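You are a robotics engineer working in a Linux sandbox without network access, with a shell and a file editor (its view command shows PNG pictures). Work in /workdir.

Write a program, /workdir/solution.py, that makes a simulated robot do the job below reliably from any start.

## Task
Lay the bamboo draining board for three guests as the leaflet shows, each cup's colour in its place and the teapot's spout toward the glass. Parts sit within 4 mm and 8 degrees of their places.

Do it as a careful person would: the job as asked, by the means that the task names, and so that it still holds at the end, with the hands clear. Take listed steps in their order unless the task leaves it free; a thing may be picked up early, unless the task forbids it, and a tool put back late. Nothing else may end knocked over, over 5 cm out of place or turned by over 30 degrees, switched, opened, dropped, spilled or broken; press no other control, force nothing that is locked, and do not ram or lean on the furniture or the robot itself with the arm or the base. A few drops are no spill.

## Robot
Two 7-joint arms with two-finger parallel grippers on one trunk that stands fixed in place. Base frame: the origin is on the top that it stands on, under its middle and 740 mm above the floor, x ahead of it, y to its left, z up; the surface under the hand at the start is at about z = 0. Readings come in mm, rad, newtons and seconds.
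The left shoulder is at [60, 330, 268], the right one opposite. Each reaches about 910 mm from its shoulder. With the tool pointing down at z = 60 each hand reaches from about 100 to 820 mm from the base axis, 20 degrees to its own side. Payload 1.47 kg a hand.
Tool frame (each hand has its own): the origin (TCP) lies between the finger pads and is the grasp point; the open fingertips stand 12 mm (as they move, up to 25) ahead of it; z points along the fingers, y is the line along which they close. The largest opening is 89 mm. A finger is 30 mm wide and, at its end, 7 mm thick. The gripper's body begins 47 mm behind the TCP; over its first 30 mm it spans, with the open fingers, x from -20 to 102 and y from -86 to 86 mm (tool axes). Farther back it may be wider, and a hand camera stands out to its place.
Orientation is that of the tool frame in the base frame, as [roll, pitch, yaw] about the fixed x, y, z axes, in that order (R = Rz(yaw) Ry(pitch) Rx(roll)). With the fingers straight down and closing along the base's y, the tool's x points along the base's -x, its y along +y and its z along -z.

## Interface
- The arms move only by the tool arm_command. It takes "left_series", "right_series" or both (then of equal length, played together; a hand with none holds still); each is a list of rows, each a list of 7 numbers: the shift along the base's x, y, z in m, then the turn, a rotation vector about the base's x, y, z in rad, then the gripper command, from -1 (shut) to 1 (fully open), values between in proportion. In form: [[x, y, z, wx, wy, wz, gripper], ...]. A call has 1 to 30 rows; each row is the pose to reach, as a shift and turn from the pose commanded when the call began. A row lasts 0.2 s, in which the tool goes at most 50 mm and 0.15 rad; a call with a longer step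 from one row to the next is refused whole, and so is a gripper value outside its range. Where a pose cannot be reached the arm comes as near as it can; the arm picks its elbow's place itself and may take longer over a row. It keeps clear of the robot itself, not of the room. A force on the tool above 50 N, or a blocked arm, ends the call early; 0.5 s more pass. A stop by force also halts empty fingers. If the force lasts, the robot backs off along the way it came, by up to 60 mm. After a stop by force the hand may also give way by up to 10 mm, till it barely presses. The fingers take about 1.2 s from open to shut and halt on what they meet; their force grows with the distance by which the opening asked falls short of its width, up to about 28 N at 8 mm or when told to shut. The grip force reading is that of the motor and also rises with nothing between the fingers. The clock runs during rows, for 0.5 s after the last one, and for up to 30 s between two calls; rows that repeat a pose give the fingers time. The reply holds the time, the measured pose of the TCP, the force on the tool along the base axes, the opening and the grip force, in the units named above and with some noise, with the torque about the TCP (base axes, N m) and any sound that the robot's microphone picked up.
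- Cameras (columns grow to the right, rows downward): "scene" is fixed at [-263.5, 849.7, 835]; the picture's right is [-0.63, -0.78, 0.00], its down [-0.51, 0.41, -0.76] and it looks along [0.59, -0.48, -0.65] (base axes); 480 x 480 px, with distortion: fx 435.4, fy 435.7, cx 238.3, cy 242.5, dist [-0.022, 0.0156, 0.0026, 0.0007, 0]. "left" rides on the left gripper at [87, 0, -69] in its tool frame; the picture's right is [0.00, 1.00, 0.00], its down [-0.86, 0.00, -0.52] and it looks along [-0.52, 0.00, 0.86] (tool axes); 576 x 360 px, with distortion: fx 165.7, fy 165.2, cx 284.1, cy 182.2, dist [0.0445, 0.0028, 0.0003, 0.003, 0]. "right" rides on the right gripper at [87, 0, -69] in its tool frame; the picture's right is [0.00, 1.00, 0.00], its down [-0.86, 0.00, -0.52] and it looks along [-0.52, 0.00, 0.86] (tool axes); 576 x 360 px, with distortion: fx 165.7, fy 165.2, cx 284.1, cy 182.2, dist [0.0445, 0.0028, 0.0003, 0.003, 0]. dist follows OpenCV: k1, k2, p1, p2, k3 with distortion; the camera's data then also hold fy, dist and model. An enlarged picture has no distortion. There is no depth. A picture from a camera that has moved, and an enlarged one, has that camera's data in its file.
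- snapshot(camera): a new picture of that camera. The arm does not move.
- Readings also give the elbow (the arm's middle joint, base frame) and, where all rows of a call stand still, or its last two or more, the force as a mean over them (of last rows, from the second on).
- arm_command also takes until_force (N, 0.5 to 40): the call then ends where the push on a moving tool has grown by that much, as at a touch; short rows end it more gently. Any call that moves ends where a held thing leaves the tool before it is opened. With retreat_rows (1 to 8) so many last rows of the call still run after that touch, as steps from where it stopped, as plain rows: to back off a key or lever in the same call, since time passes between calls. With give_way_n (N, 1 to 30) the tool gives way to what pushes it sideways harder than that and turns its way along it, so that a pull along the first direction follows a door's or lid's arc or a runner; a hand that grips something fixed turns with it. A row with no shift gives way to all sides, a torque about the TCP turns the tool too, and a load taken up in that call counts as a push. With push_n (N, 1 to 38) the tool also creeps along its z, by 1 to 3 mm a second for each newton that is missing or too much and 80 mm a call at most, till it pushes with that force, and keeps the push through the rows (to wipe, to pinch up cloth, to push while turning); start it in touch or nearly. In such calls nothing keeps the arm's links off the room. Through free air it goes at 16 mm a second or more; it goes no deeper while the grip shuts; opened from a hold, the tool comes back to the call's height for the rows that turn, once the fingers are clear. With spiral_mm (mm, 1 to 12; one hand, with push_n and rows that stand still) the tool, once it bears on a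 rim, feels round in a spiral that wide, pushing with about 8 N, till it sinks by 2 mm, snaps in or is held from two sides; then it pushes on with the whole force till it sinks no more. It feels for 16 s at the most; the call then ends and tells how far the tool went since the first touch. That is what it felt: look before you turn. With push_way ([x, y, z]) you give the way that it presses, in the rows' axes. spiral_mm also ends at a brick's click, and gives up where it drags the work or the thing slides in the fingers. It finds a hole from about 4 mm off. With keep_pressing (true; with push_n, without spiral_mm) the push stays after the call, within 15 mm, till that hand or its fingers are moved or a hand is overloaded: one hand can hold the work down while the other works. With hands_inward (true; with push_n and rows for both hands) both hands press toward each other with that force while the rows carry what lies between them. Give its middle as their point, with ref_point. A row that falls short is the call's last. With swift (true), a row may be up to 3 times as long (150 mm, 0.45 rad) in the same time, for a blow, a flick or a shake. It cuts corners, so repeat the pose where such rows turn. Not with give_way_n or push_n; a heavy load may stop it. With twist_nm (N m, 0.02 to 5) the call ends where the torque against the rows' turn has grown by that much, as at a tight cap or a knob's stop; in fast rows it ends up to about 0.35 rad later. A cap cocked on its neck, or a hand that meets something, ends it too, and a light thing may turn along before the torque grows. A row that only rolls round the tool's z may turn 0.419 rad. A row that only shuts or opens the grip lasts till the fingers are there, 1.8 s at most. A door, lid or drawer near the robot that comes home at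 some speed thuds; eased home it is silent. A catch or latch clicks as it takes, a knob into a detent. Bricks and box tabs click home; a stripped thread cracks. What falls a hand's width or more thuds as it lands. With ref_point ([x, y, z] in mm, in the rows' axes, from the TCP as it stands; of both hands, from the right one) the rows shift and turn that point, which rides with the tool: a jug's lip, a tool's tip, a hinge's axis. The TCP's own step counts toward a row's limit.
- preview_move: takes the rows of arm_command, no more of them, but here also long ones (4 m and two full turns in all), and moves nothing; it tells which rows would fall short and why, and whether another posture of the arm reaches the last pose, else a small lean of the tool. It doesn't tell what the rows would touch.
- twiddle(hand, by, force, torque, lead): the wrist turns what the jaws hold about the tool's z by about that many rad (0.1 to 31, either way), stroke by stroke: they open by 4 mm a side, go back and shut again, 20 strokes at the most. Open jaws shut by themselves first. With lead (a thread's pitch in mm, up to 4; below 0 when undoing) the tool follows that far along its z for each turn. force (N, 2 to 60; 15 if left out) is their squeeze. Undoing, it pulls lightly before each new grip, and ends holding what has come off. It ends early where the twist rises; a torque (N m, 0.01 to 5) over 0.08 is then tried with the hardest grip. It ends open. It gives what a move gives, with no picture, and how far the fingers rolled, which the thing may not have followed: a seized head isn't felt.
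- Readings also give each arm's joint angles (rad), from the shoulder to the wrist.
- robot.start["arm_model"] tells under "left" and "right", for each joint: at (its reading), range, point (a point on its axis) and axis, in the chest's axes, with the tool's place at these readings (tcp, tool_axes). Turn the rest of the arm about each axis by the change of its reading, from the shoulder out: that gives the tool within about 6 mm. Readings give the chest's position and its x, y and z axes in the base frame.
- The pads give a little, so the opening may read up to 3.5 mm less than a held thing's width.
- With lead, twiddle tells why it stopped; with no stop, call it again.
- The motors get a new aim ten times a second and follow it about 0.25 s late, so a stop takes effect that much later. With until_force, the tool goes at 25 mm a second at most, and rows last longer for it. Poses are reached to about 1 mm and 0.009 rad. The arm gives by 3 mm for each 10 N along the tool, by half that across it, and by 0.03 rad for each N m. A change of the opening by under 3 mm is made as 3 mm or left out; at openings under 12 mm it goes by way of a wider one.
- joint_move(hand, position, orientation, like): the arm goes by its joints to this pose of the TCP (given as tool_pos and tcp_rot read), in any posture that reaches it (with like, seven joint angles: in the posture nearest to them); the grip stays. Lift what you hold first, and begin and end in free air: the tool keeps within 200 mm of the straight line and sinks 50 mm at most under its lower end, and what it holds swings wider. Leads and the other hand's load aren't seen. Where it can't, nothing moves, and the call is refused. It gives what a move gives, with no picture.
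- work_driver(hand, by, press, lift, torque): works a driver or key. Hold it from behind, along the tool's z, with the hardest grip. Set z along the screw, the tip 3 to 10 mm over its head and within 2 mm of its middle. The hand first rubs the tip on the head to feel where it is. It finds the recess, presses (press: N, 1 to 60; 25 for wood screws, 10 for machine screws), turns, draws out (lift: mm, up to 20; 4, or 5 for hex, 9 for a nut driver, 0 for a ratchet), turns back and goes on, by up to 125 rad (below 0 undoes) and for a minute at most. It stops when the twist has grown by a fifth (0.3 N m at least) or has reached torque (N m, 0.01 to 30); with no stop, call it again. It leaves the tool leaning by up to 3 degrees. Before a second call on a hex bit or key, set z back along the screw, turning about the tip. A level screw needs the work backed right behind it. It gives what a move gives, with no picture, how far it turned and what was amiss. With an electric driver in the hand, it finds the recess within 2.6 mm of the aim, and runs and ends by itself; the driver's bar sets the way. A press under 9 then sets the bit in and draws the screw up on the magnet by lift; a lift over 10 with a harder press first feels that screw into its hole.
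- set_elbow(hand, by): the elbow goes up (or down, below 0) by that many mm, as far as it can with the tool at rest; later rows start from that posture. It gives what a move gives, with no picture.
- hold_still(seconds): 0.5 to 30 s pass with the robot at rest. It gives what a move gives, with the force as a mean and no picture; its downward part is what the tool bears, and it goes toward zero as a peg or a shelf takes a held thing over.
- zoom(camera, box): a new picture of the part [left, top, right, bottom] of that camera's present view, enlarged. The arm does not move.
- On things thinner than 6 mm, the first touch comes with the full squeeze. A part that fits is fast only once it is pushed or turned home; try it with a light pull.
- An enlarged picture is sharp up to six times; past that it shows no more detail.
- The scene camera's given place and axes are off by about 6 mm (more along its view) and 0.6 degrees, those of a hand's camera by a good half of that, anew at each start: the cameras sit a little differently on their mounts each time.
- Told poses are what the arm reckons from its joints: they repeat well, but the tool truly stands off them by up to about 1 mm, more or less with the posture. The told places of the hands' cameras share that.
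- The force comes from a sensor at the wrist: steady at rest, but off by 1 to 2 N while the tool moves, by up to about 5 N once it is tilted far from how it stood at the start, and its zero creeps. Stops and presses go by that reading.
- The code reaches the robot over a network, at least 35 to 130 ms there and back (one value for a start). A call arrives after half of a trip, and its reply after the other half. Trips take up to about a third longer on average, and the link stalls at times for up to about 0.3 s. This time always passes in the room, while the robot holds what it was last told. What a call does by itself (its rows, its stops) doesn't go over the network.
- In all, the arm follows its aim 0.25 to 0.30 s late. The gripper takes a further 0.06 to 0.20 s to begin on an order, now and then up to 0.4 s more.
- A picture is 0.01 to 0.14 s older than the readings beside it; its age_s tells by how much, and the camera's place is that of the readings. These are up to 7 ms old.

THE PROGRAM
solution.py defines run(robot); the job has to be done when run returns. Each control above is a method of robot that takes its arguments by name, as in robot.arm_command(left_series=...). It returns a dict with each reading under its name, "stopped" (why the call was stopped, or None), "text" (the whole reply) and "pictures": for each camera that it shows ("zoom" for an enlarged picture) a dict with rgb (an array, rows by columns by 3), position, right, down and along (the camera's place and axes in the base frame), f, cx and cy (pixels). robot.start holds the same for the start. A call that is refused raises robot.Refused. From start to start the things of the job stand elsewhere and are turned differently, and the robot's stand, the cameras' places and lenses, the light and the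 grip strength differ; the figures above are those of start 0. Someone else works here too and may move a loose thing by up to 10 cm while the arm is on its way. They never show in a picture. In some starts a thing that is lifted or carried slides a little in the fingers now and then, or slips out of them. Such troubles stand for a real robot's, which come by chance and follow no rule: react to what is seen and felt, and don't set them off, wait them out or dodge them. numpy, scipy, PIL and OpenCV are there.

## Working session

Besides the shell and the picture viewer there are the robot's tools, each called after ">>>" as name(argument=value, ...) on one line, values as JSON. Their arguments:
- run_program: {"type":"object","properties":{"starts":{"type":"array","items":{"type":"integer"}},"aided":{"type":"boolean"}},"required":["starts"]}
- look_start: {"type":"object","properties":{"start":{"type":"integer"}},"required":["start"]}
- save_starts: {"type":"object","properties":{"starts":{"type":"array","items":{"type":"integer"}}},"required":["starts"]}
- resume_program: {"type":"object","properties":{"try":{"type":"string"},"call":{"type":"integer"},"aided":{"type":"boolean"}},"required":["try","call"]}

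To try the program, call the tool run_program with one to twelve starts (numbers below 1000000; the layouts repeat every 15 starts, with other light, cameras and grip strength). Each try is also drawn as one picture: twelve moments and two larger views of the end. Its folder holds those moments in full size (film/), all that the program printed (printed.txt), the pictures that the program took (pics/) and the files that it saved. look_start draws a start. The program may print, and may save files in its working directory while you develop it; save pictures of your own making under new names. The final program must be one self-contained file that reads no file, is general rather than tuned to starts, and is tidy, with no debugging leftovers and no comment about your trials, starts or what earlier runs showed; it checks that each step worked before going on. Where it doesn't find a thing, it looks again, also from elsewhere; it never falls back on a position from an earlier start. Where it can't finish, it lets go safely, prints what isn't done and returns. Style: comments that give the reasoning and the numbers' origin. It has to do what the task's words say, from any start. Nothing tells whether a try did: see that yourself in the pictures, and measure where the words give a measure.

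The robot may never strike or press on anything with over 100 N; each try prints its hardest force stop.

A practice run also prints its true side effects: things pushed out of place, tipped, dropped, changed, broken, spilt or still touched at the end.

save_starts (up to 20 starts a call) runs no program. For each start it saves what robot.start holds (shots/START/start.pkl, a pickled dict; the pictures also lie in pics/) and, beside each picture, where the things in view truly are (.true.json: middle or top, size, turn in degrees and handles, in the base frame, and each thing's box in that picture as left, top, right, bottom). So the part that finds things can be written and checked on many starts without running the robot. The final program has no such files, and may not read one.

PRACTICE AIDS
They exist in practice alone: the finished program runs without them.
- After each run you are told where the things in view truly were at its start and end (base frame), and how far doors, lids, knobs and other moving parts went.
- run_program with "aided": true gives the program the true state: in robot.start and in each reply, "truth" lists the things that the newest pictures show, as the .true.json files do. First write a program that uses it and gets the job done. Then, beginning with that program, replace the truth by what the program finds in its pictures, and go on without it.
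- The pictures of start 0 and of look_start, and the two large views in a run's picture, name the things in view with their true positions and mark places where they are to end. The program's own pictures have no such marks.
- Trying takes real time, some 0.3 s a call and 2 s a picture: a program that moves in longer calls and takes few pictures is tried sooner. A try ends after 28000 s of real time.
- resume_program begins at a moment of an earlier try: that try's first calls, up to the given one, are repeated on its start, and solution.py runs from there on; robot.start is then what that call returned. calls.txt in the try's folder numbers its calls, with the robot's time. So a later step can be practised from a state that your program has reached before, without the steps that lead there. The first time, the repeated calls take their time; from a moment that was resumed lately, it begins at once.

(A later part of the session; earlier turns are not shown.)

```bash
cd /workdir && cat src/10_geometry.py src/20_shapes.py
```

```text
"""Lay a bamboo tea draining board for three guests, as its leaflet shows.

The parts stand anywhere on the table, and each goes into a seat that leaves
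1 to 2.5 mm of play.  The program works in three stages:

1. Survey.  The hand cameras look all round from above.  The board, the leaflet
   and the parts are found by fitting their outlines to the pictures' edges, the
   cups are told apart by colour, and each camera's mount is measured on the board.
2. Laying.  In the leaflet's order, each part is measured again as the hand comes
   down on it, then in the fingers, and then against a fresh look at its seat, so
   that the camera's errors drop out.  It is lowered to a touch, and looked at
   once it is let go.  A part that one grip can't take all the way is set down on
   the table in between, for another grip or the other hand.
3. Inspection.  Everything on the board is measured from all round.

Whatever goes amiss (a part is moved, slides, falls or lands on its seat's edge)
only changes what is known of the scene; the next step is chosen from that.
"""

import copy
import itertools
from collections import Counter
from dataclasses import dataclass
from functools import cache, cached_property

import cv2
import numpy as np
from scipy import fft, ndimage
from scipy.spatial import ConvexHull
from scipy.spatial.transform import Rotation

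# ---------------------------------------------------------------------------
# Geometry.  Lengths are in mm, angles in rad, poses are 4 x 4 matrices.
# ---------------------------------------------------------------------------

UP = np.array([0.0, 0.0, 1.0])


def pose_of(position=(0, 0, 0), turn=(0, 0, 0)):
    pose = np.eye(4)
    pose[:3, :3] = Rotation.from_rotvec(turn).as_matrix()
    pose[:3, 3] = position
    return pose


def upright(x, y, z=0.0, yaw=0.0):
    return pose_of((x, y, z), (0, 0, yaw))


def raised(pose, by):
    return upright(0, 0, by) @ pose


def apply(pose, points):
    return np.asarray(points, float) @ pose[:3, :3].T + pose[:3, 3]


def inverse(pose):
    return np.linalg.inv(pose)


def nudged(pose, step):
    """The pose shifted by step[:3] and turned about its own origin by step[3:]."""
    moved = pose_of(pose[:3, 3] + step[:3], step[3:])
    moved[:3, :3] = moved[:3, :3] @ pose[:3, :3]
    return moved


def yaw_of(pose):
    return np.arctan2(pose[1, 0], pose[0, 0])


def tilt_of(pose):
    return np.arccos(np.clip(pose[2, 2], -1, 1))


def apart(a, b):
    """Distance between two poses as seen from above."""
    return np.hypot(*(a[:2, 3] - b[:2, 3]))


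def wrap(angle, period=2 * np.pi):
    return (angle + period / 2) % period - period / 2


def corners(box):
    """The eight corners of a box given as (x0, x1, y0, y1, z0, z1)."""
    return np.array(list(itertools.product(box[0:2], box[2:4], box[4:6])), float)


# An outline is an array with one row for each edge point: its place, its
# tangent, and +1 / -1 / 0 for a brighter left side / right side / either.

def circle(radius, z, centre=(0, 0), bright=0, spacing=2.0):
    angle = np.linspace(0, 2 * np.pi, max(16, int(2 * np.pi * radius / spacing)), endpoint=False)
    cos, sin, one = np.cos(angle), np.sin(angle), np.ones_like(angle)
    return np.c_[centre[0] + radius * cos, centre[1] + radius * sin, z * one, -sin, cos, 0 * one, bright * one]


def segment(start, end, bright=0, spacing=2.0):
    start, end = np.array(start, float), np.array(end, float)
    length = np.linalg.norm(end - start)
    count = max(1, int(length / spacing))
    points = start + np.outer((np.arange(count) + 0.5) / count, end - start)
    return np.c_[points, np.tile((end - start) / length, (count, 1)), np.full(count, bright)]


def polygon(ends, bright=0, spacing=2.0):
    return np.vstack([segment(a, b, bright, spacing) for a, b in zip(ends, ends[1:] + ends[:1])])


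def rectangle(length, width, z, centre=(0, 0), bright=0, spacing=2.0):
    return polygon([(centre[0] + i * length / 2, centre[1] + j * width / 2, z)
                    for i, j in ((-1, -1), (1, -1), (1, 1), (-1, 1))], bright, spacing)


def silhouette(points, eye):
    """The outline of a convex body against what lies behind it, with a point for each millimetre."""
    sight = points - eye
    middle = sight.mean(axis=0)
    axes = Rotation.align_vectors([UP], [middle])[0].as_matrix()
    flat = np.linalg.norm(middle) * (sight @ axes[:2].T) / (sight @ axes[2])[:, None]
    ring = cv2.convexHull(flat.astype(np.float32), returnPoints=False)[:, 0]
    ring = np.r_[ring, ring[0]]
    way = np.r_[0, np.cumsum(np.linalg.norm(np.diff(flat[ring], axis=0), axis=1))]
    sight = np.array([np.interp(np.arange(0, way[-1], 1.0), way, column) for column in sight[ring].T]).T
    rays = sight / np.linalg.norm(sight, axis=1, keepdims=True)
    along = np.roll(rays, -1, axis=0) - np.roll(rays, 1, axis=0)
    return np.c_[eye + sight, along / np.linalg.norm(along, axis=1, keepdims=True), np.zeros(len(sight))]


def carried(pose, outline):
    return np.c_[apply(pose, outline[:, :3]), outline[:, 3:6] @ pose[:3, :3].T, outline[:, 6]]



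# ---------------------------------------------------------------------------
# The things of the job.  Their sizes are measured from close pictures; each
# has its origin in the middle of its foot, and z up.
# ---------------------------------------------------------------------------

@dataclass(eq=False)
class Shape:
    edges: np.ndarray        # its sharp edges
    body: list               # blocks that enclose it: (x, y, half length, half width, rounding, top, slant toward y)
    width: float = 0.0       # between the pads, as the gripper reads it
    tips: float = 0.0        # how high over its foot the fingertips go
    period: float = 0.0      # the turn after which it looks the same; 0 if it is round
    grain: float = 1.0       # of the grid on which it is searched for
    skirt: np.ndarray = None  # edges at the foot of a wall, which show only from their right side
    tubes: np.ndarray = None  # an outline of centre lines, with a radius in the last column
    skin: list = ()          # points all over each convex piece of it, where its edges alone would tell too little
    plan: np.ndarray = None  # the level outline that is searched for; by default the edges level with the first
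    # Of a part that has fallen over: what it is after a quarter turn of its x upward, and that shape's pose in
    # this one; and for that turn, where the pads go (x, z) and how the tool leans.
    righted: "Shape" = None
    stands: np.ndarray = None
    slant: tuple = None

    def __post_init__(self):
        if self.plan is None:
            self.plan = self.edges[self.edges[:, 2] == self.edges[:1, 2]]

    @property
    def height(self):
        return max(block[5] for block in self.body)

    @property
    def radius(self):
        return max(np.hypot(abs(x) + length, abs(y) + width) + rounding
                   for x, y, length, width, rounding, *_ in self.body)

    @property
    def turns(self):
        """The turns that leave it the same; of a round one, every 15 degrees."""
        return [upright(0, 0, 0, turn) for turn in np.arange(0, 6.28, self.period or np.pi / 12)]

    @cached_property
    def hulls(self):
        """For each block, points round its bottom and its top."""
        ring = circle(1.0, 0.0)[:, :2] @ pose_of(turn=(0, 0, 0.01))[:2, :2]
        return [np.array([(u, v + slant * z, z) for u, v in (x, y) + np.sign(ring) * (length, width) + rounding * ring
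                          for z in (0, top)]) for x, y, length, width, rounding, top, slant in self.body]

    @cached_property
    def faces(self):
        """The planes round each piece of the skin, set back by 0.4 mm so that a piece doesn't hide its own surface."""
        return [np.unique(ConvexHull(piece).equations.round(6), axis=0) + (0, 0, 0, 0.4) for piece in self.skin]

    def in_sight(self, points, eye):
        """Which of these points its skin leaves in sight of an eye; both are given in its own frame."""
        clear = np.ones(len(points), bool)
        for planes in self.faces:
            rate = (points - eye) @ planes[:, :3].T
            meets = -(planes @ (*eye, 1)) / (rate + 1e-12)
            clear &= np.where(rate < 0, meets, 0).max(axis=1) > np.where(rate > 0, meets, 1).min(axis=1).clip(max=1)
        return clear

    def turned_like(self, pose, other):
        """Of the poses in which it looks the same, the one that is turned most nearly like the other."""
        turn = yaw_of(inverse(pose) @ other)
        return pose @ upright(0, 0, 0, turn - wrap(turn, self.period) if self.period else turn)

    def tube_outline(self, pose, eye):
        """Round tubes have no edges; their sides lie square to the line of sight."""
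        lines = carried(pose, self.tubes)
        side = np.cross(lines[:, 3:6], lines[:, :3] - eye)
        side *= lines[:, 6:] / np.linalg.norm(side, axis=1, keepdims=True)
        outline = np.vstack([np.c_[lines[:, :3] + sign * side, lines[:, 3:6], np.zeros(len(lines))]
                             for sign in (-1, 1)])
        # Behind the belly they are hidden, and before it they are clay on clay.
        sight = outline[:, :3] - eye
        miss = np.linalg.norm(np.cross(sight, apply(pose, BELLY) - eye), axis=1) / np.linalg.norm(sight, axis=1)
        return outline[miss > self.width / 2 + 3]

    def outline_from(self, pose, eye):
        outlines = [carried(pose, self.edges)]
        if self.skirt is not None:
            skirt = carried(pose, self.skirt)
            sight = eye - skirt[:, :3]
            facing = (np.cross(skirt[:, 3:6], pose[:3, 2]) * sight).sum(axis=1) / np.linalg.norm(sight, axis=1)
            outlines.append(skirt[facing > 0.15])
        if self.tubes is not None:
            outlines.append(self.tube_outline(pose, eye))
        outline = np.vstack(outlines + [silhouette(apply(pose, piece), eye) for piece in self.skin])
        return outline[self.in_sight(apply(inverse(pose), outline[:, :3]), apply(inverse(pose), eye))]


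def drum(radius, top, x=0.0, y=0.0):
    return x, y, 0.0, 0.0, radius, top, 0.0


def slab(length, width, top, x=0.0, y=0.0, slant=0.0):
    return x, y, length / 2, width / 2, 0.0, top, slant


def rim(outer, inner, z):
    return np.vstack([circle(outer, z, spacing=1.5), circle(inner, z, spacing=1.5)])


def turned(side):
    """The skin of a round body.  Its side has a list of (radius, z) for each convex piece."""
    return [np.vstack([circle(radius, z, spacing=radius / 6)[:, :3] for radius, z in piece]) for piece in side]


def fallen(shape, side, tilt):
    """A round part as it lies, tilted so far: the origin is under its middle, and x points to its top.

    In the slanted grip the pads' lower corners lie 19 mm under their middles, and once the part
    stands the camera comes down to 39 mm under the TCP, so the pads go up to 38 mm up the part.
    """
    stands = pose_of(turn=(0, tilt, 0)) @ pose_of((0, 0, -shape.height / 2))
    stands = raised(stands, -apply(stands, np.vstack(turned(side)))[:, 2].min())
    skin, width = [apply(stands, piece) for piece in turned(side)], 2 * np.vstack(side)[:, 0].max()
    points = np.vstack(skin)
    widest = points[ConvexHull(points[:, :2]).vertices]
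    widest[:, 2] = level = widest[:, 2].mean()
    edges, righted = carried(stands, shape.edges), shape
    x, _, z = apply(stands, (0, 0, min(38, shape.height)))
    if tilt > 2:
        # Bottom up, it shows its foot.  A turn of 80 degrees takes it past where it would fall back.
        edges, righted = carried(stands, circle(*side[0][0], spacing=1.5)), fallen(shape, side, tilt - 1.4)
        x, stands = 0.0, stands @ inverse(righted.stands)
    return Shape(edges, [slab(2 * abs(points[:, 0]).max(), width, points[:, 2].max())], width=width,
                 tips=max(level - 12, 4), period=2 * np.pi * (tilt < np.pi), grain=width / 14, skin=skin,
                 plan=polygon(list(widest)), righted=righted, stands=stands, slant=(x, max(z, 23), -np.pi / 4))


def tube(joints):
    """A centre line through these (x, z, radius) in the teapot's middle plane."""
    return np.vstack([np.c_[line[:, :6], np.linspace(a[2], b[2], len(line))]
                      for a, b in zip(joints, joints[1:])
                      for line in [segment((a[0], 0, a[1]), (b[0], 0, b[1]), spacing=1.5)]])


BOARD_TOP, POCKET_FLOOR = 35.0, 29.0
BELLY = (0, 0, 28)
JAR_SIDE = [[(22.4, 0), (23.4, 10), (25.8, 34), (25.4, 46), (20.6, 58), (19.1, 72.5)]]
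GLASS_SIDE = [[(20.3, 0), (22.4, 2), (25.2, 6), (26.6, 10), (28, 18), (28.9, 27), (28, 46), (26.9, 66)]]
AROMA_CUP_SIDE = [[(12, 0), (14, 6), (15.4, 14), (16.2, 22), (16.5, 50)]]
TASTING_CUP_SIDE = [[(11.3, 0), (19, 12), (22.3, 20), (24.5, 31)]]
SIEVE_SIDE = [[(15, 0), (29.5, 16), (29.5, 26)]]
KNOB = [(5.6, 17), (7, 20), (7.1, 24.5), (4, 28.9)]
LID_SIDE = [[(14, 0), (15.6, 1.7), (15.6, 8)], [(21, 7), (21, 8.5), (15.5, 12), (4, 15)], KNOB]
SPOUT = [(30, 19, 6.0), (41, 26, 5.0), (46, 39, 3.9), (52, 47, 3.2)]
HANDLE = [(-40 + 12 * np.cos(angle), 29 + 12 * np.sin(angle), 2.8) for angle in np.radians(np.arange(45, 316, 15))]

# The board's x runs to the robot's right and its y away from the robot.  Its
# top is brighter than the table and than the pockets, which tells the pockets'
# rims from their floors' edges.  The drain slots are too narrow to measure by.
BOARD = Shape(np.vstack([rectangle(360, 220, BOARD_TOP, bright=1, spacing=3)]
                        + [circle(radius, BOARD_TOP, (x, 48), -1)
                           for x, radius in ((-118, 25.2), (0, 30.2), (118, 22.2))]
                        + [rectangle(102.4, 54.4, BOARD_TOP, (x, -66), -1, 3) for x in (-113, 0, 113)]),
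              [slab(360, 220, BOARD_TOP)], period=2 * np.pi, grain=3.0)

# The leaflet is an A3 sheet that leans back on a stand; its origin is the middle of its lower edge.
SHEET = [(-210, 0, 0), (210, 0, 0), (210, 134, 265), (-210, 134, 265)]
LEAFLET = Shape(polygon(SHEET, 1, 4), [slab(420, 196, 265, y=97, slant=134 / 265)], period=2 * np.pi, grain=3.0)

# The fingertips stop short of whatever the part is to stand in, and the pads cover its widest place.
JAR = Shape(circle(19.1, 72.5, spacing=1.0), [drum(26, 60), drum(20, 73)], width=50, tips=25,
            skirt=np.vstack([circle(18, 61, bright=1, spacing=0.5), circle(20.1, 61, spacing=1.0),
                             circle(22.4, 0, spacing=1.0)]))
REST = Shape(rim(29, 20.2, 18), [drum(29, 18)], width=58, tips=8)
GLASS = Shape(rim(26.9, 23.8, 66), [drum(29, 66)], width=58, tips=18, skin=turned(GLASS_SIDE))
TEAPOT = Shape(rim(19.9, 16.8, 50), [drum(29, 50), slab(112, 12, 50)], width=58, tips=15, period=2 * np.pi,
               tubes=np.vstack([tube(SPOUT), tube(HANDLE)]))
LID = Shape(np.vstack([circle(21, 8.8, spacing=1.0), circle(4, 28.9, spacing=1.0)]), [drum(21, 16), drum(7.5, 29)],
            width=14.5, tips=18, skirt=circle(21, 7, spacing=1.0), skin=turned([KNOB]))
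SIEVE = Shape(rim(29.4, 26.3, 26), [drum(29.5, 26)], width=59, tips=18.5)
HOLLOWS = Shape(np.vstack([circle(13.6, 17, (-26, 0)), circle(13.6, 17, (26, 0))]), [])
COASTER = Shape(np.vstack([rectangle(99.3, 51.3, 17), HOLLOWS.edges]), [slab(100, 52, 17)],
                width=52, tips=8, period=np.pi, grain=1.5)
AROMA_CUP = Shape(rim(16.5, 13.4, 50), [drum(16.5, 50)], width=33, tips=26)
TASTING_CUP = Shape(rim(24.5, 21.4, 31), [drum(24.5, 31)], width=49, tips=18)

# A coaster that slips may land on its face.  It is turned back in two quarter turns, held 20 mm from
# one end, and stands on the other in between; the camera is on the lower side only while it stands.
ON_END = Shape(rectangle(16.3, 51.3, 100), [slab(17, 52, 100)], width=52, tips=60, period=2 * np.pi, grain=1.5,
               skin=[corners((-8.5, 8.5, -26, 26, 0, 100))],
               righted=COASTER, stands=pose_of((-8.5, 0, 50), (0, np.pi / 2, 0)), slant=(13.5, 80, np.pi / 4))
UPTURNED = Shape(rectangle(99.3, 51.3, 17), COASTER.body, width=52, tips=8, period=np.pi, grain=1.5,
                 righted=ON_END, stands=pose_of((-50, 0, 8.5), (0, np.pi / 2, 0)), slant=(30, 22, -np.pi / 4))

# A round part that tips over rests on the stretch of its side under its weight; a bowl may land on its rim as well.
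LYING = {kind: [fallen(kind, side, tilt) for tilt in tilts] for kind, side, tilts in (
    (JAR, JAR_SIDE, [1.6]), (GLASS, GLASS_SIDE, [1.53]), (AROMA_CUP, AROMA_CUP_SIDE, [1.55]),
    (TASTING_CUP, TASTING_CUP_SIDE, [1.0, np.pi]), (SIEVE, SIEVE_SIDE, [0.84, np.pi]), (LID, LID_SIDE, [2.27]))}

# The robot's own stand: both arms' columns, and the camera pole with its drum and plate.
STAND = Shape(np.zeros((0, 7)), [drum(62, 340, 60, 330), drum(62, 340, 60, -330), drum(52, 75, -5),
                                 slab(202, 60, 112, -29), drum(25, 900, -10)])
# The table is 1400 by 850 mm, with the board near its middle and a wall at its left end.
TABLE_HALF, TABLE_FRONT = 690.0, 760.0
WALL = Shape(np.zeros((0, 7)), [slab(3000, 100, 2000, y=50)])

# The guests' colours from the left, as log(green / red) and log(blue / green) inside a cup.
# A colour cast moves these by up to 0.2, under half of the way from one to another.
TINTS = {"green": (0.4, -0.38), "white": (0.0, -0.1), "blue": (0.58, 0.63)}

# The leaflet's steps in their order: the part, its shape, what it stands on,
# its foot's place on that, and how deep it sinks in there.  The teapot's x is
# its spout, and the glass lies toward the board's +x.
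STEPS = ([("leaf jar", JAR, "board", (-118, 48, POCKET_FLOOR), 6),
          ("pot rest", REST, "board", (0, 48, POCKET_FLOOR), 6),
          ("glass", GLASS, "board", (118, 48, POCKET_FLOOR), 6),
          ("teapot", TEAPOT, "pot rest", (0, 0, 13), 5),
          ("sieve", SIEVE, "glass", (0, 0, 50.2), 16),
          ("lid", LID, "teapot", (0, 0, 42.6), 7)]
         + [(f"{guest} cups' coaster", COASTER, "board", (113 * (k - 1), -66, POCKET_FLOOR), 6)
            for k, guest in enumerate(TINTS)]
         + [(f"{guest} aroma cup", AROMA_CUP, f"{guest} cups' coaster", (-26, 0, 12.1), 5) for guest in TINTS]
         + [(f"{guest} tasting cup", TASTING_CUP, f"{guest} cups' coaster", (26, 0, 12.1), 5) for guest in TINTS])
```

```bash
cd /workdir && cat src/30_vision.py
```

```text
# ---------------------------------------------------------------------------
# Seeing.  Everything is found by its edges: they hold under any light.
# ---------------------------------------------------------------------------

def camera_pose(picture):
    axes = np.array([picture["right"], picture["down"], picture["along"]]).T
    return pose_of(picture["position"], Rotation.from_matrix(axes).as_rotvec())


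def slopes(image, blur):
    smooth = cv2.GaussianBlur(image, (0, 0), blur)
    return cv2.Sobel(smooth, cv2.CV_32F, 1, 0, scale=1 / 8), cv2.Sobel(smooth, cv2.CV_32F, 0, 1, scale=1 / 8)


def faint_slope(squares):
    """The slope at which an edge counts half.  Most pixels show plain surfaces, so the median is the grain's."""
    return 0.5 + 2.5 * np.sqrt(np.median(squares))


class View:
    """An enlarged (and so undistorted) picture of a hand camera."""

    def __init__(self, picture, tool, opening, mount):
        self.rgb = picture["rgb"]
        self.tool, self.told = tool, camera_pose(picture)
        self.camera = self.told @ mount
        self.f, self.centre = picture["f"], np.array([picture["cx"], picture["cy"]])
        gx, gy = slopes(self.rgb.astype(np.float32), 1.0)
        self.faint = faint_slope((gx ** 2 + gy ** 2).sum(axis=2))
        self.free = np.zeros(self.rgb.shape[:2], np.uint8)
        self.free[3:-3, 3:-3] = 1
        for box in finger_boxes(opening) + HAND_BOXES[:1]:
            self.hide(self.free, apply(tool, corners(box)))

    @property
    def eye(self):
        return self.camera[:3, 3]

    def project(self, points):
        """Pixels and depths of points of the base frame."""
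        local = (points - self.eye) @ self.camera[:3, :3]
        depth = local[..., 2]
        return self.centre + self.f * local[..., :2] / np.maximum(depth, 1e-3)[..., None], depth

    def hide(self, mask, points):
        """Clear the part of the mask that the hull of these points covers."""
        pixels, depth = self.project(points)
        if (depth > 5).sum() > 2:
            hull = cv2.convexHull(np.round(pixels[depth > 5]).astype(np.int32))
            cv2.fillConvexPoly(mask, hull, 0)
            cv2.polylines(mask, [hull], True, 0, 7)

    def behind(self, hulls):
        """The same view, less what the given bodies hide."""
        other = copy.copy(self)
        other.free = self.free.copy()
        for hull in hulls:
            other.hide(other.free, hull)
        return other

    def within(self, frame):
        """The same view, for points that are given in another frame."""
        other = copy.copy(self)
        other.camera = inverse(frame) @ self.camera
        return other

    def shows(self, points):
        pixels, depth = self.project(points)
        height, width = self.free.shape
        column = np.clip(np.round(pixels[..., 0]), 0, width - 1).astype(int)
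        row = np.clip(np.round(pixels[..., 1]), 0, height - 1).astype(int)
        return (depth > 10) & (self.free[row, column] > 0)

    def across(self, outline, offsets):
        """The colour slopes across and along an outline, at these pixel offsets to its side."""
        pixels = self.project(outline[:, :3])[0]
        along = self.project(outline[:, :3] + 0.1 * outline[:, 3:6])[0] - pixels
        along /= np.linalg.norm(along, axis=1, keepdims=True) + 1e-12
        left = np.c_[along[:, 1], -along[:, 0]]
        spots = (pixels[:, None] + offsets[None, :, None] * left[:, None]).astype(np.float32)
        # The slopes are worked out afresh for just this patch, since a survey holds a hundred pictures at once.
        x0, y0 = np.maximum(spots.min(axis=(0, 1)) - 5, 0).astype(int).tolist()
        x1, y1 = (spots.max(axis=(0, 1)) + 7).astype(int)
        gx, gy = (cv2.remap(g, spots[..., 0] - x0, spots[..., 1] - y0, cv2.INTER_LINEAR)
                  for g in slopes(self.rgb[y0:y1, x0:x1].astype(np.float32), 1.0))
        return (gx * left[:, None, :1] + gy * left[:, None, 1:],
                gx * along[:, None, :1] + gy * along[:, None, 1:], left)

    def probe(self, outline, reach):
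        """For each edge point in sight, the picture's nearest edge within reach (mm).

        Gives the points, how their pixels move across the edge as they move,
        the pixel offsets to the edges found, and weights.
        """
        outline = outline[self.shows(outline[:, :3])]
        if len(outline) == 0:
            return np.zeros((0, 3)), np.zeros((0, 3)), np.zeros(0), np.zeros(0)
        pixels, depth = self.project(outline[:, :3])
        span = np.clip(reach * self.f / depth, 1.5, 60)
        offsets = np.arange(-np.ceil(span.max()) - 1, np.ceil(span.max()) + 2)
        slope, _, left = self.across(outline, offsets)
        size = np.linalg.norm(slope, axis=2)
        inner = size[:, 1:-1]
        peak = (inner >= size[:, :-2]) & (inner > size[:, 2:]) & (np.abs(offsets[1:-1]) <= span[:, None])
        peak &= slope[:, 1:-1].sum(axis=2) * outline[:, 6:] >= 0
        best = (inner * peak * np.exp(-(offsets[1:-1] / span[:, None]) ** 2)).argmax(axis=1)
        rows = np.arange(len(outline))
        before, at, after = (size[rows, best + k] for k in range(3))
        found = peak[rows, best]
        offset = offsets[best + 1] + found * 0.5 * (before - after) / np.minimum(before - 2 * at + after, -1e-9)
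        ray = (pixels - self.centre) / self.f
        rate = (self.f / depth)[:, None] * np.c_[left, -(left * ray).sum(axis=1)] @ self.camera[:3, :3].T
        return outline[:, :3], rate, offset * found, found * at ** 2 / (at ** 2 + self.faint ** 2)

    def agreement(self, outline):
        """For each edge point in sight: near 1 on an edge of its direction, near 0 by chance."""
        outline = outline[self.shows(outline[:, :3])]
        if len(outline) == 0:
            return np.zeros(0)
        across, along, _ = self.across(outline, np.array([-0.5, 0.0, 0.5]))
        across, along = (across ** 2).sum(axis=(1, 2)), (along ** 2).sum(axis=(1, 2))
        return (across - along) / (across + along + 3 * self.faint ** 2)

    def from_above(self, grid):
        """The edges on a level grid of points, and how much this picture counts at each.

        An edge is a complex number of up to unit size at twice its normal's
        angle, which makes it the same whichever side is the brighter.
        """
        step = grid[0, 1, 0] - grid[0, 0, 0]
        pixels, depth = self.project(grid)
        rise = self.eye[2] - grid[0, 0, 2]
        # Pixels to a grid step, in the direction that perspective shortens most.
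        detail = step * self.f * rise / np.maximum(depth * np.linalg.norm(grid - self.eye, axis=2), 1)
        weight = ndimage.minimum_filter(self.shows(grid), 5) * np.clip(1.4 * detail - 0.4, 0, 1)
        if not weight.any():
            return 0.0, 0.0
        image = cv2.GaussianBlur(self.rgb.astype(np.float32), (0, 0), 0.4 * np.median(detail[weight > 0]))
        gx, gy = slopes(cv2.remap(image, pixels.astype(np.float32), None, cv2.INTER_LINEAR), 0.7)
        squares = (gx ** 2 + gy ** 2).sum(axis=2)
        return weight * ((gx + 1j * gy) ** 2).sum(axis=2) / (squares + faint_slope(squares[weight > 0]) ** 2), weight


def edge_map(views, grid):
    """The mean of the pictures' edges on a level grid.  Only edges at that height agree between pictures."""
    total, weights = np.zeros(grid.shape[:2], np.complex64), np.full(grid.shape[:2], 0.3)
    for view in views:
        shown = ndimage.binary_dilation(view.shows(grid[::12, ::12]))
        if shown.any():
            part = tuple(slice(12 * cut.start, 12 * cut.stop) for cut in ndimage.find_objects(shown.astype(int))[0])
            edges, weight = view.from_above(grid[part])
            total[part] += edges
            weights[part] += weight
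    return total / weights.astype(np.float32)


def search(shape, views, area, count, floor=0.0, yaws=None):
    """The likeliest poses of a shape that stands upright on a floor, within an area (x0, x1, y0, y1)."""
    step, edges = shape.grain, shape.plan
    reach = np.hypot(edges[:, 0], edges[:, 1]).max()
    margin = int(reach / step) + 4
    xs, ys = (low + step * (np.arange(fft.next_fast_len(int((high - low) / step) + 2 * margin + 1)) - margin)
              for low, high in (area[:2], area[2:]))
    grid = np.stack(np.broadcast_arrays(xs, ys[:, None], floor + edges[0, 2]), axis=2)
    spectrum = fft.fft2(edge_map(views, grid))
    if yaws is None:
        # In turns that move the farthest edge by two grid steps; a teapot's rim is round like a cup's.
        yaws = np.arange(0, shape.period, 2 * step / reach) if shape.period and shape.tubes is None else [0.0]
    best, best_yaw = np.full(spectrum.shape, -1.0), np.zeros(spectrum.shape)
    for yaw in yaws:
        turned = carried(upright(0, 0, 0, yaw), edges)
        columns, rows = np.round(turned[:, :2] / step).astype(int).T
        template = np.zeros_like(spectrum)
        np.add.at(template, (rows, columns), -(turned[:, 3] + 1j * turned[:, 4]) ** 2)
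        score = fft.ifft2(spectrum * fft.fft2(template).conj()).real
        best_yaw[score > best] = yaw
        best = np.maximum(best, score)
    best[(ys < area[2]) | (ys > area[3])] = -1
    best[:, (xs < area[0]) | (xs > area[1])] = -1
    peaks = np.argwhere((best == ndimage.maximum_filter(best, 21)) & (best > 0.05 * len(edges)))
    return [upright(xs[column], ys[row], floor, best_yaw[row, column])
            for row, column in sorted(peaks, key=lambda peak: -best[tuple(peak)])[:count]]


def robust_step(jacobian, offset, weight, spread, so_far, scale):
    """One Gauss-Newton step that disregards offsets well over scale (pixels).

    spread tells how far each unknown is likely to lie from its first guess,
    and so_far how far it has gone already.
    """
    step, trust = np.zeros(len(spread)), weight
    for _ in range(6):
        weighted = jacobian.T * trust
        step = np.linalg.solve(weighted @ jacobian + np.diag(1 / spread ** 2),
                               weighted @ offset - so_far / spread ** 2)
        trust = weight / (1 + ((offset - jacobian @ step) / scale) ** 2) ** 2
    return step


def rigid_jacobian(points, rate, origin):
    return np.c_[rate, np.cross(points - origin, rate)]


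def fit(shape, pose, views, spread, reaches=(2.5, 1.5, 1.0, 0.6)):
    """The pose, near the given one, at which a shape's edges lie on those of the pictures."""
    spread, so_far = np.maximum(spread * (1, 1, 1, 1, 1, shape.period > 0), 1e-6), np.zeros(6)
    for reach in reaches if views else ():
        points, rate, offset, weight = (np.concatenate(column) for column in zip(
            *(view.probe(shape.outline_from(pose, view.eye), reach) for view in views)))
        if weight.sum() < 5:
            break
        scale = np.maximum(0.6, 0.4 * reach * np.linalg.norm(rate, axis=1))
        step = robust_step(rigid_jacobian(points, rate, pose[:3, 3]), offset, weight, spread, so_far, scale)
        pose, so_far = nudged(pose, step), so_far + step
    return pose


def support(shape, pose, views):
    """How well the pictures bear a pose out (0 to 1), and how much of the shape they show (1: all, once)."""
    outlines = [shape.outline_from(pose, view.eye) for view in views]
    values = np.concatenate([view.agreement(outline) for view, outline in zip(views, outlines)])
    return (values.mean() if len(values) else 0.0), len(values) / len(outlines[0])


def showing(shape, pose, views):
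    return [view for view in views if view.shows(apply(pose, shape.plan[::4, :3])).any()]


def spout_turned(shape, pose, views):
    """The teapot's pose turned so that its spout and handle lie on those of the pictures."""
    def score(turned):
        values = np.concatenate([view.agreement(shape.tube_outline(turned, view.eye)) for view in views])
        return values.sum() / (len(values) + 30)
    return max((pose @ upright(0, 0, 0, yaw) for yaw in np.radians(np.arange(0, 360, 2))), key=score)


# How far a fit may go along and about x, y and z: on its floor, at any height, or tipped as well.
FLAT = np.array([3, 3, 0, 0, 0, 0.05])
UPRIGHT = np.array([3, 3, 3, 0, 0, 0.05])
ASKEW = np.array([3, 3, 3, 0.1, 0.1, 0.05])


def best_fit(shape, guesses, views, freedom, reaches=(2.5, 1.5, 1.0, 0.6)):
    """The best pose that a fit reaches from these guesses, its support, and how much of it shows."""
    best = None, 0.0, 0.0
    for guess in guesses if views else []:
        if shape.tubes is not None:
            guess = spout_turned(shape, fit(shape, guess, views, freedom, reaches), views)
        pose = shape.turned_like(fit(shape, guess, views, freedom, reaches), guess)
        score, seen = support(shape, pose, views)
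        if best[0] is None or score > best[1]:
            best = pose, score, seen
    return best


def refit_lying(shape, pose, views):
    """Try the neighbouring poses: a fit to a part on its side easily takes one end, or a shoulder, for the other."""
    steps = [upright(*step)
             for step in ((0, 0, 0, np.pi), (10, 0), (-10, 0), (0, 5), (0, -5), (0, 0, 0, 0.3), (0, 0, 0, -0.3))]
    if pose[2, 3] > 0:
        # On the board, either end or both may lie in a pocket, 6 mm lower.
        steps += [upright(0, 0, -6), pose_of((4, 0, -3), (0, -0.25, 0)), pose_of((-4, 0, -3), (0, 0.25, 0))]
    # From above, a bowl looks much the same whichever way it lies.
    tries = [pose @ upright(0, 0, 0, turn) for turn in np.arange(0, shape.period + 0.1, np.pi / 4)[:8]]
    best = pose, 0.0
    while True:
        other = best_fit(shape, [fit(shape, guess, views, 3 * FLAT, (8, 5, 3)) for guess in tries], views, ASKEW)
        if other[1] < max(best[1] + 0.03, 0.2):
            return best[0]
        best, tries = other, [upright(*other[0][:2, 3], pose[2, 3], yaw_of(other[0])) @ step for step in steps]


def tipped_ways(shape, pose, eye):
    """Guesses that look alike from this eye, for a part that leans on its seat's edge or has slid in the fingers.

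    A rim is 3 mm wide, so a fit from farther off than 2 mm would take one of its edges for the other.
    """
    top = pose_of((0, 0, shape.edges[0, 2]))
    sight = eye - (pose @ top)[:3, 3]
    return [nudged(pose @ top, (*(sight * rise / sight[2]), *turn, 0)) @ inverse(top) for rise in (-8, -4, 0, 4, 8)
            for turn in ((0, 0), (0.15, 0), (-0.15, 0), (0, 0.15), (0, -0.15))]


def slid_ways(pose):
    """Guesses for a part that has sunk between the pads, or has been pushed up between them."""
    return [raised(pose, rise) for rise in range(-27, 21, 3)]


def swivelled_ways(pose, tool, opening):
    """Guesses for a part that has turned between the pads, about their middles or their corners."""
    hinges = [tool @ pose_of((x, 0, fingertip(opening) - 6)) for x in (-10, 0, 10)]
    return [hinge @ pose_of(turn=(0, angle, 0)) @ inverse(hinge) @ pose
            for hinge in hinges for angle in np.arange(-1.5, 1.6, 0.15)]


def tint_inside(shape, pose, views):
    """A cup's colour as in TINTS.  Its rim often glares white, its inside does not."""
    points = apply(pose, np.vstack([circle(share * shape.width / 2, shape.height)[:, :3] for share in (0.2, 0.4, 0.6)]))
    colours = np.vstack([view.rgb[rows, columns] for view in views
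                         for columns, rows in [np.round(view.project(points[view.shows(points)])[0]).astype(int).T]])
    colours = colours[colours.max(axis=1) < 250]
    return np.median(np.diff(np.log(colours + 10.0)), axis=0) if len(colours) else np.array(TINTS["white"])


def fit_mount(board, pose, views):
    """How a hand camera truly sits on its mount, from views of the board with the wrist turned.

    The board lies level at a known height, which gives the camera's height and
    tilt; that it must not seem to move as the wrist turns gives the rest.
    """
    # The mount is said to be off by some 4 mm and 0.35 degrees.
    spread = np.array([50, 50, 1e-6, 1e-6, 1e-6, 0.1, 4, 4, 5, 0.007, 0.007, 0.007])
    mount, so_far = np.eye(4), np.zeros(12)
    for reach in (12, 8, 6, 4, 3, 2, 1.5, 1, 0.7):
        blocks = []
        for view in views:
            view.camera = view.told @ mount
            points, rate, offset, weight = view.probe(board.outline_from(pose, view.eye), reach)
            of_camera = -rigid_jacobian(points, rate, view.eye) @ np.kron(np.eye(2), view.told[:3, :3])
            blocks.append((np.c_[rigid_jacobian(points, rate, pose[:3, 3]), of_camera], offset, weight))
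        jacobian, offset, weight = (np.concatenate(column) for column in zip(*blocks))
        scale = np.maximum(0.6, 0.4 * reach * np.linalg.norm(jacobian[:, :3], axis=1))
        step = robust_step(jacobian, offset, weight, spread, so_far, scale)
        pose, mount, so_far = nudged(pose, step[:6]), nudged(mount, step[6:]), so_far + step
    for view in views:
        view.camera = view.told @ mount
    return mount, pose
```

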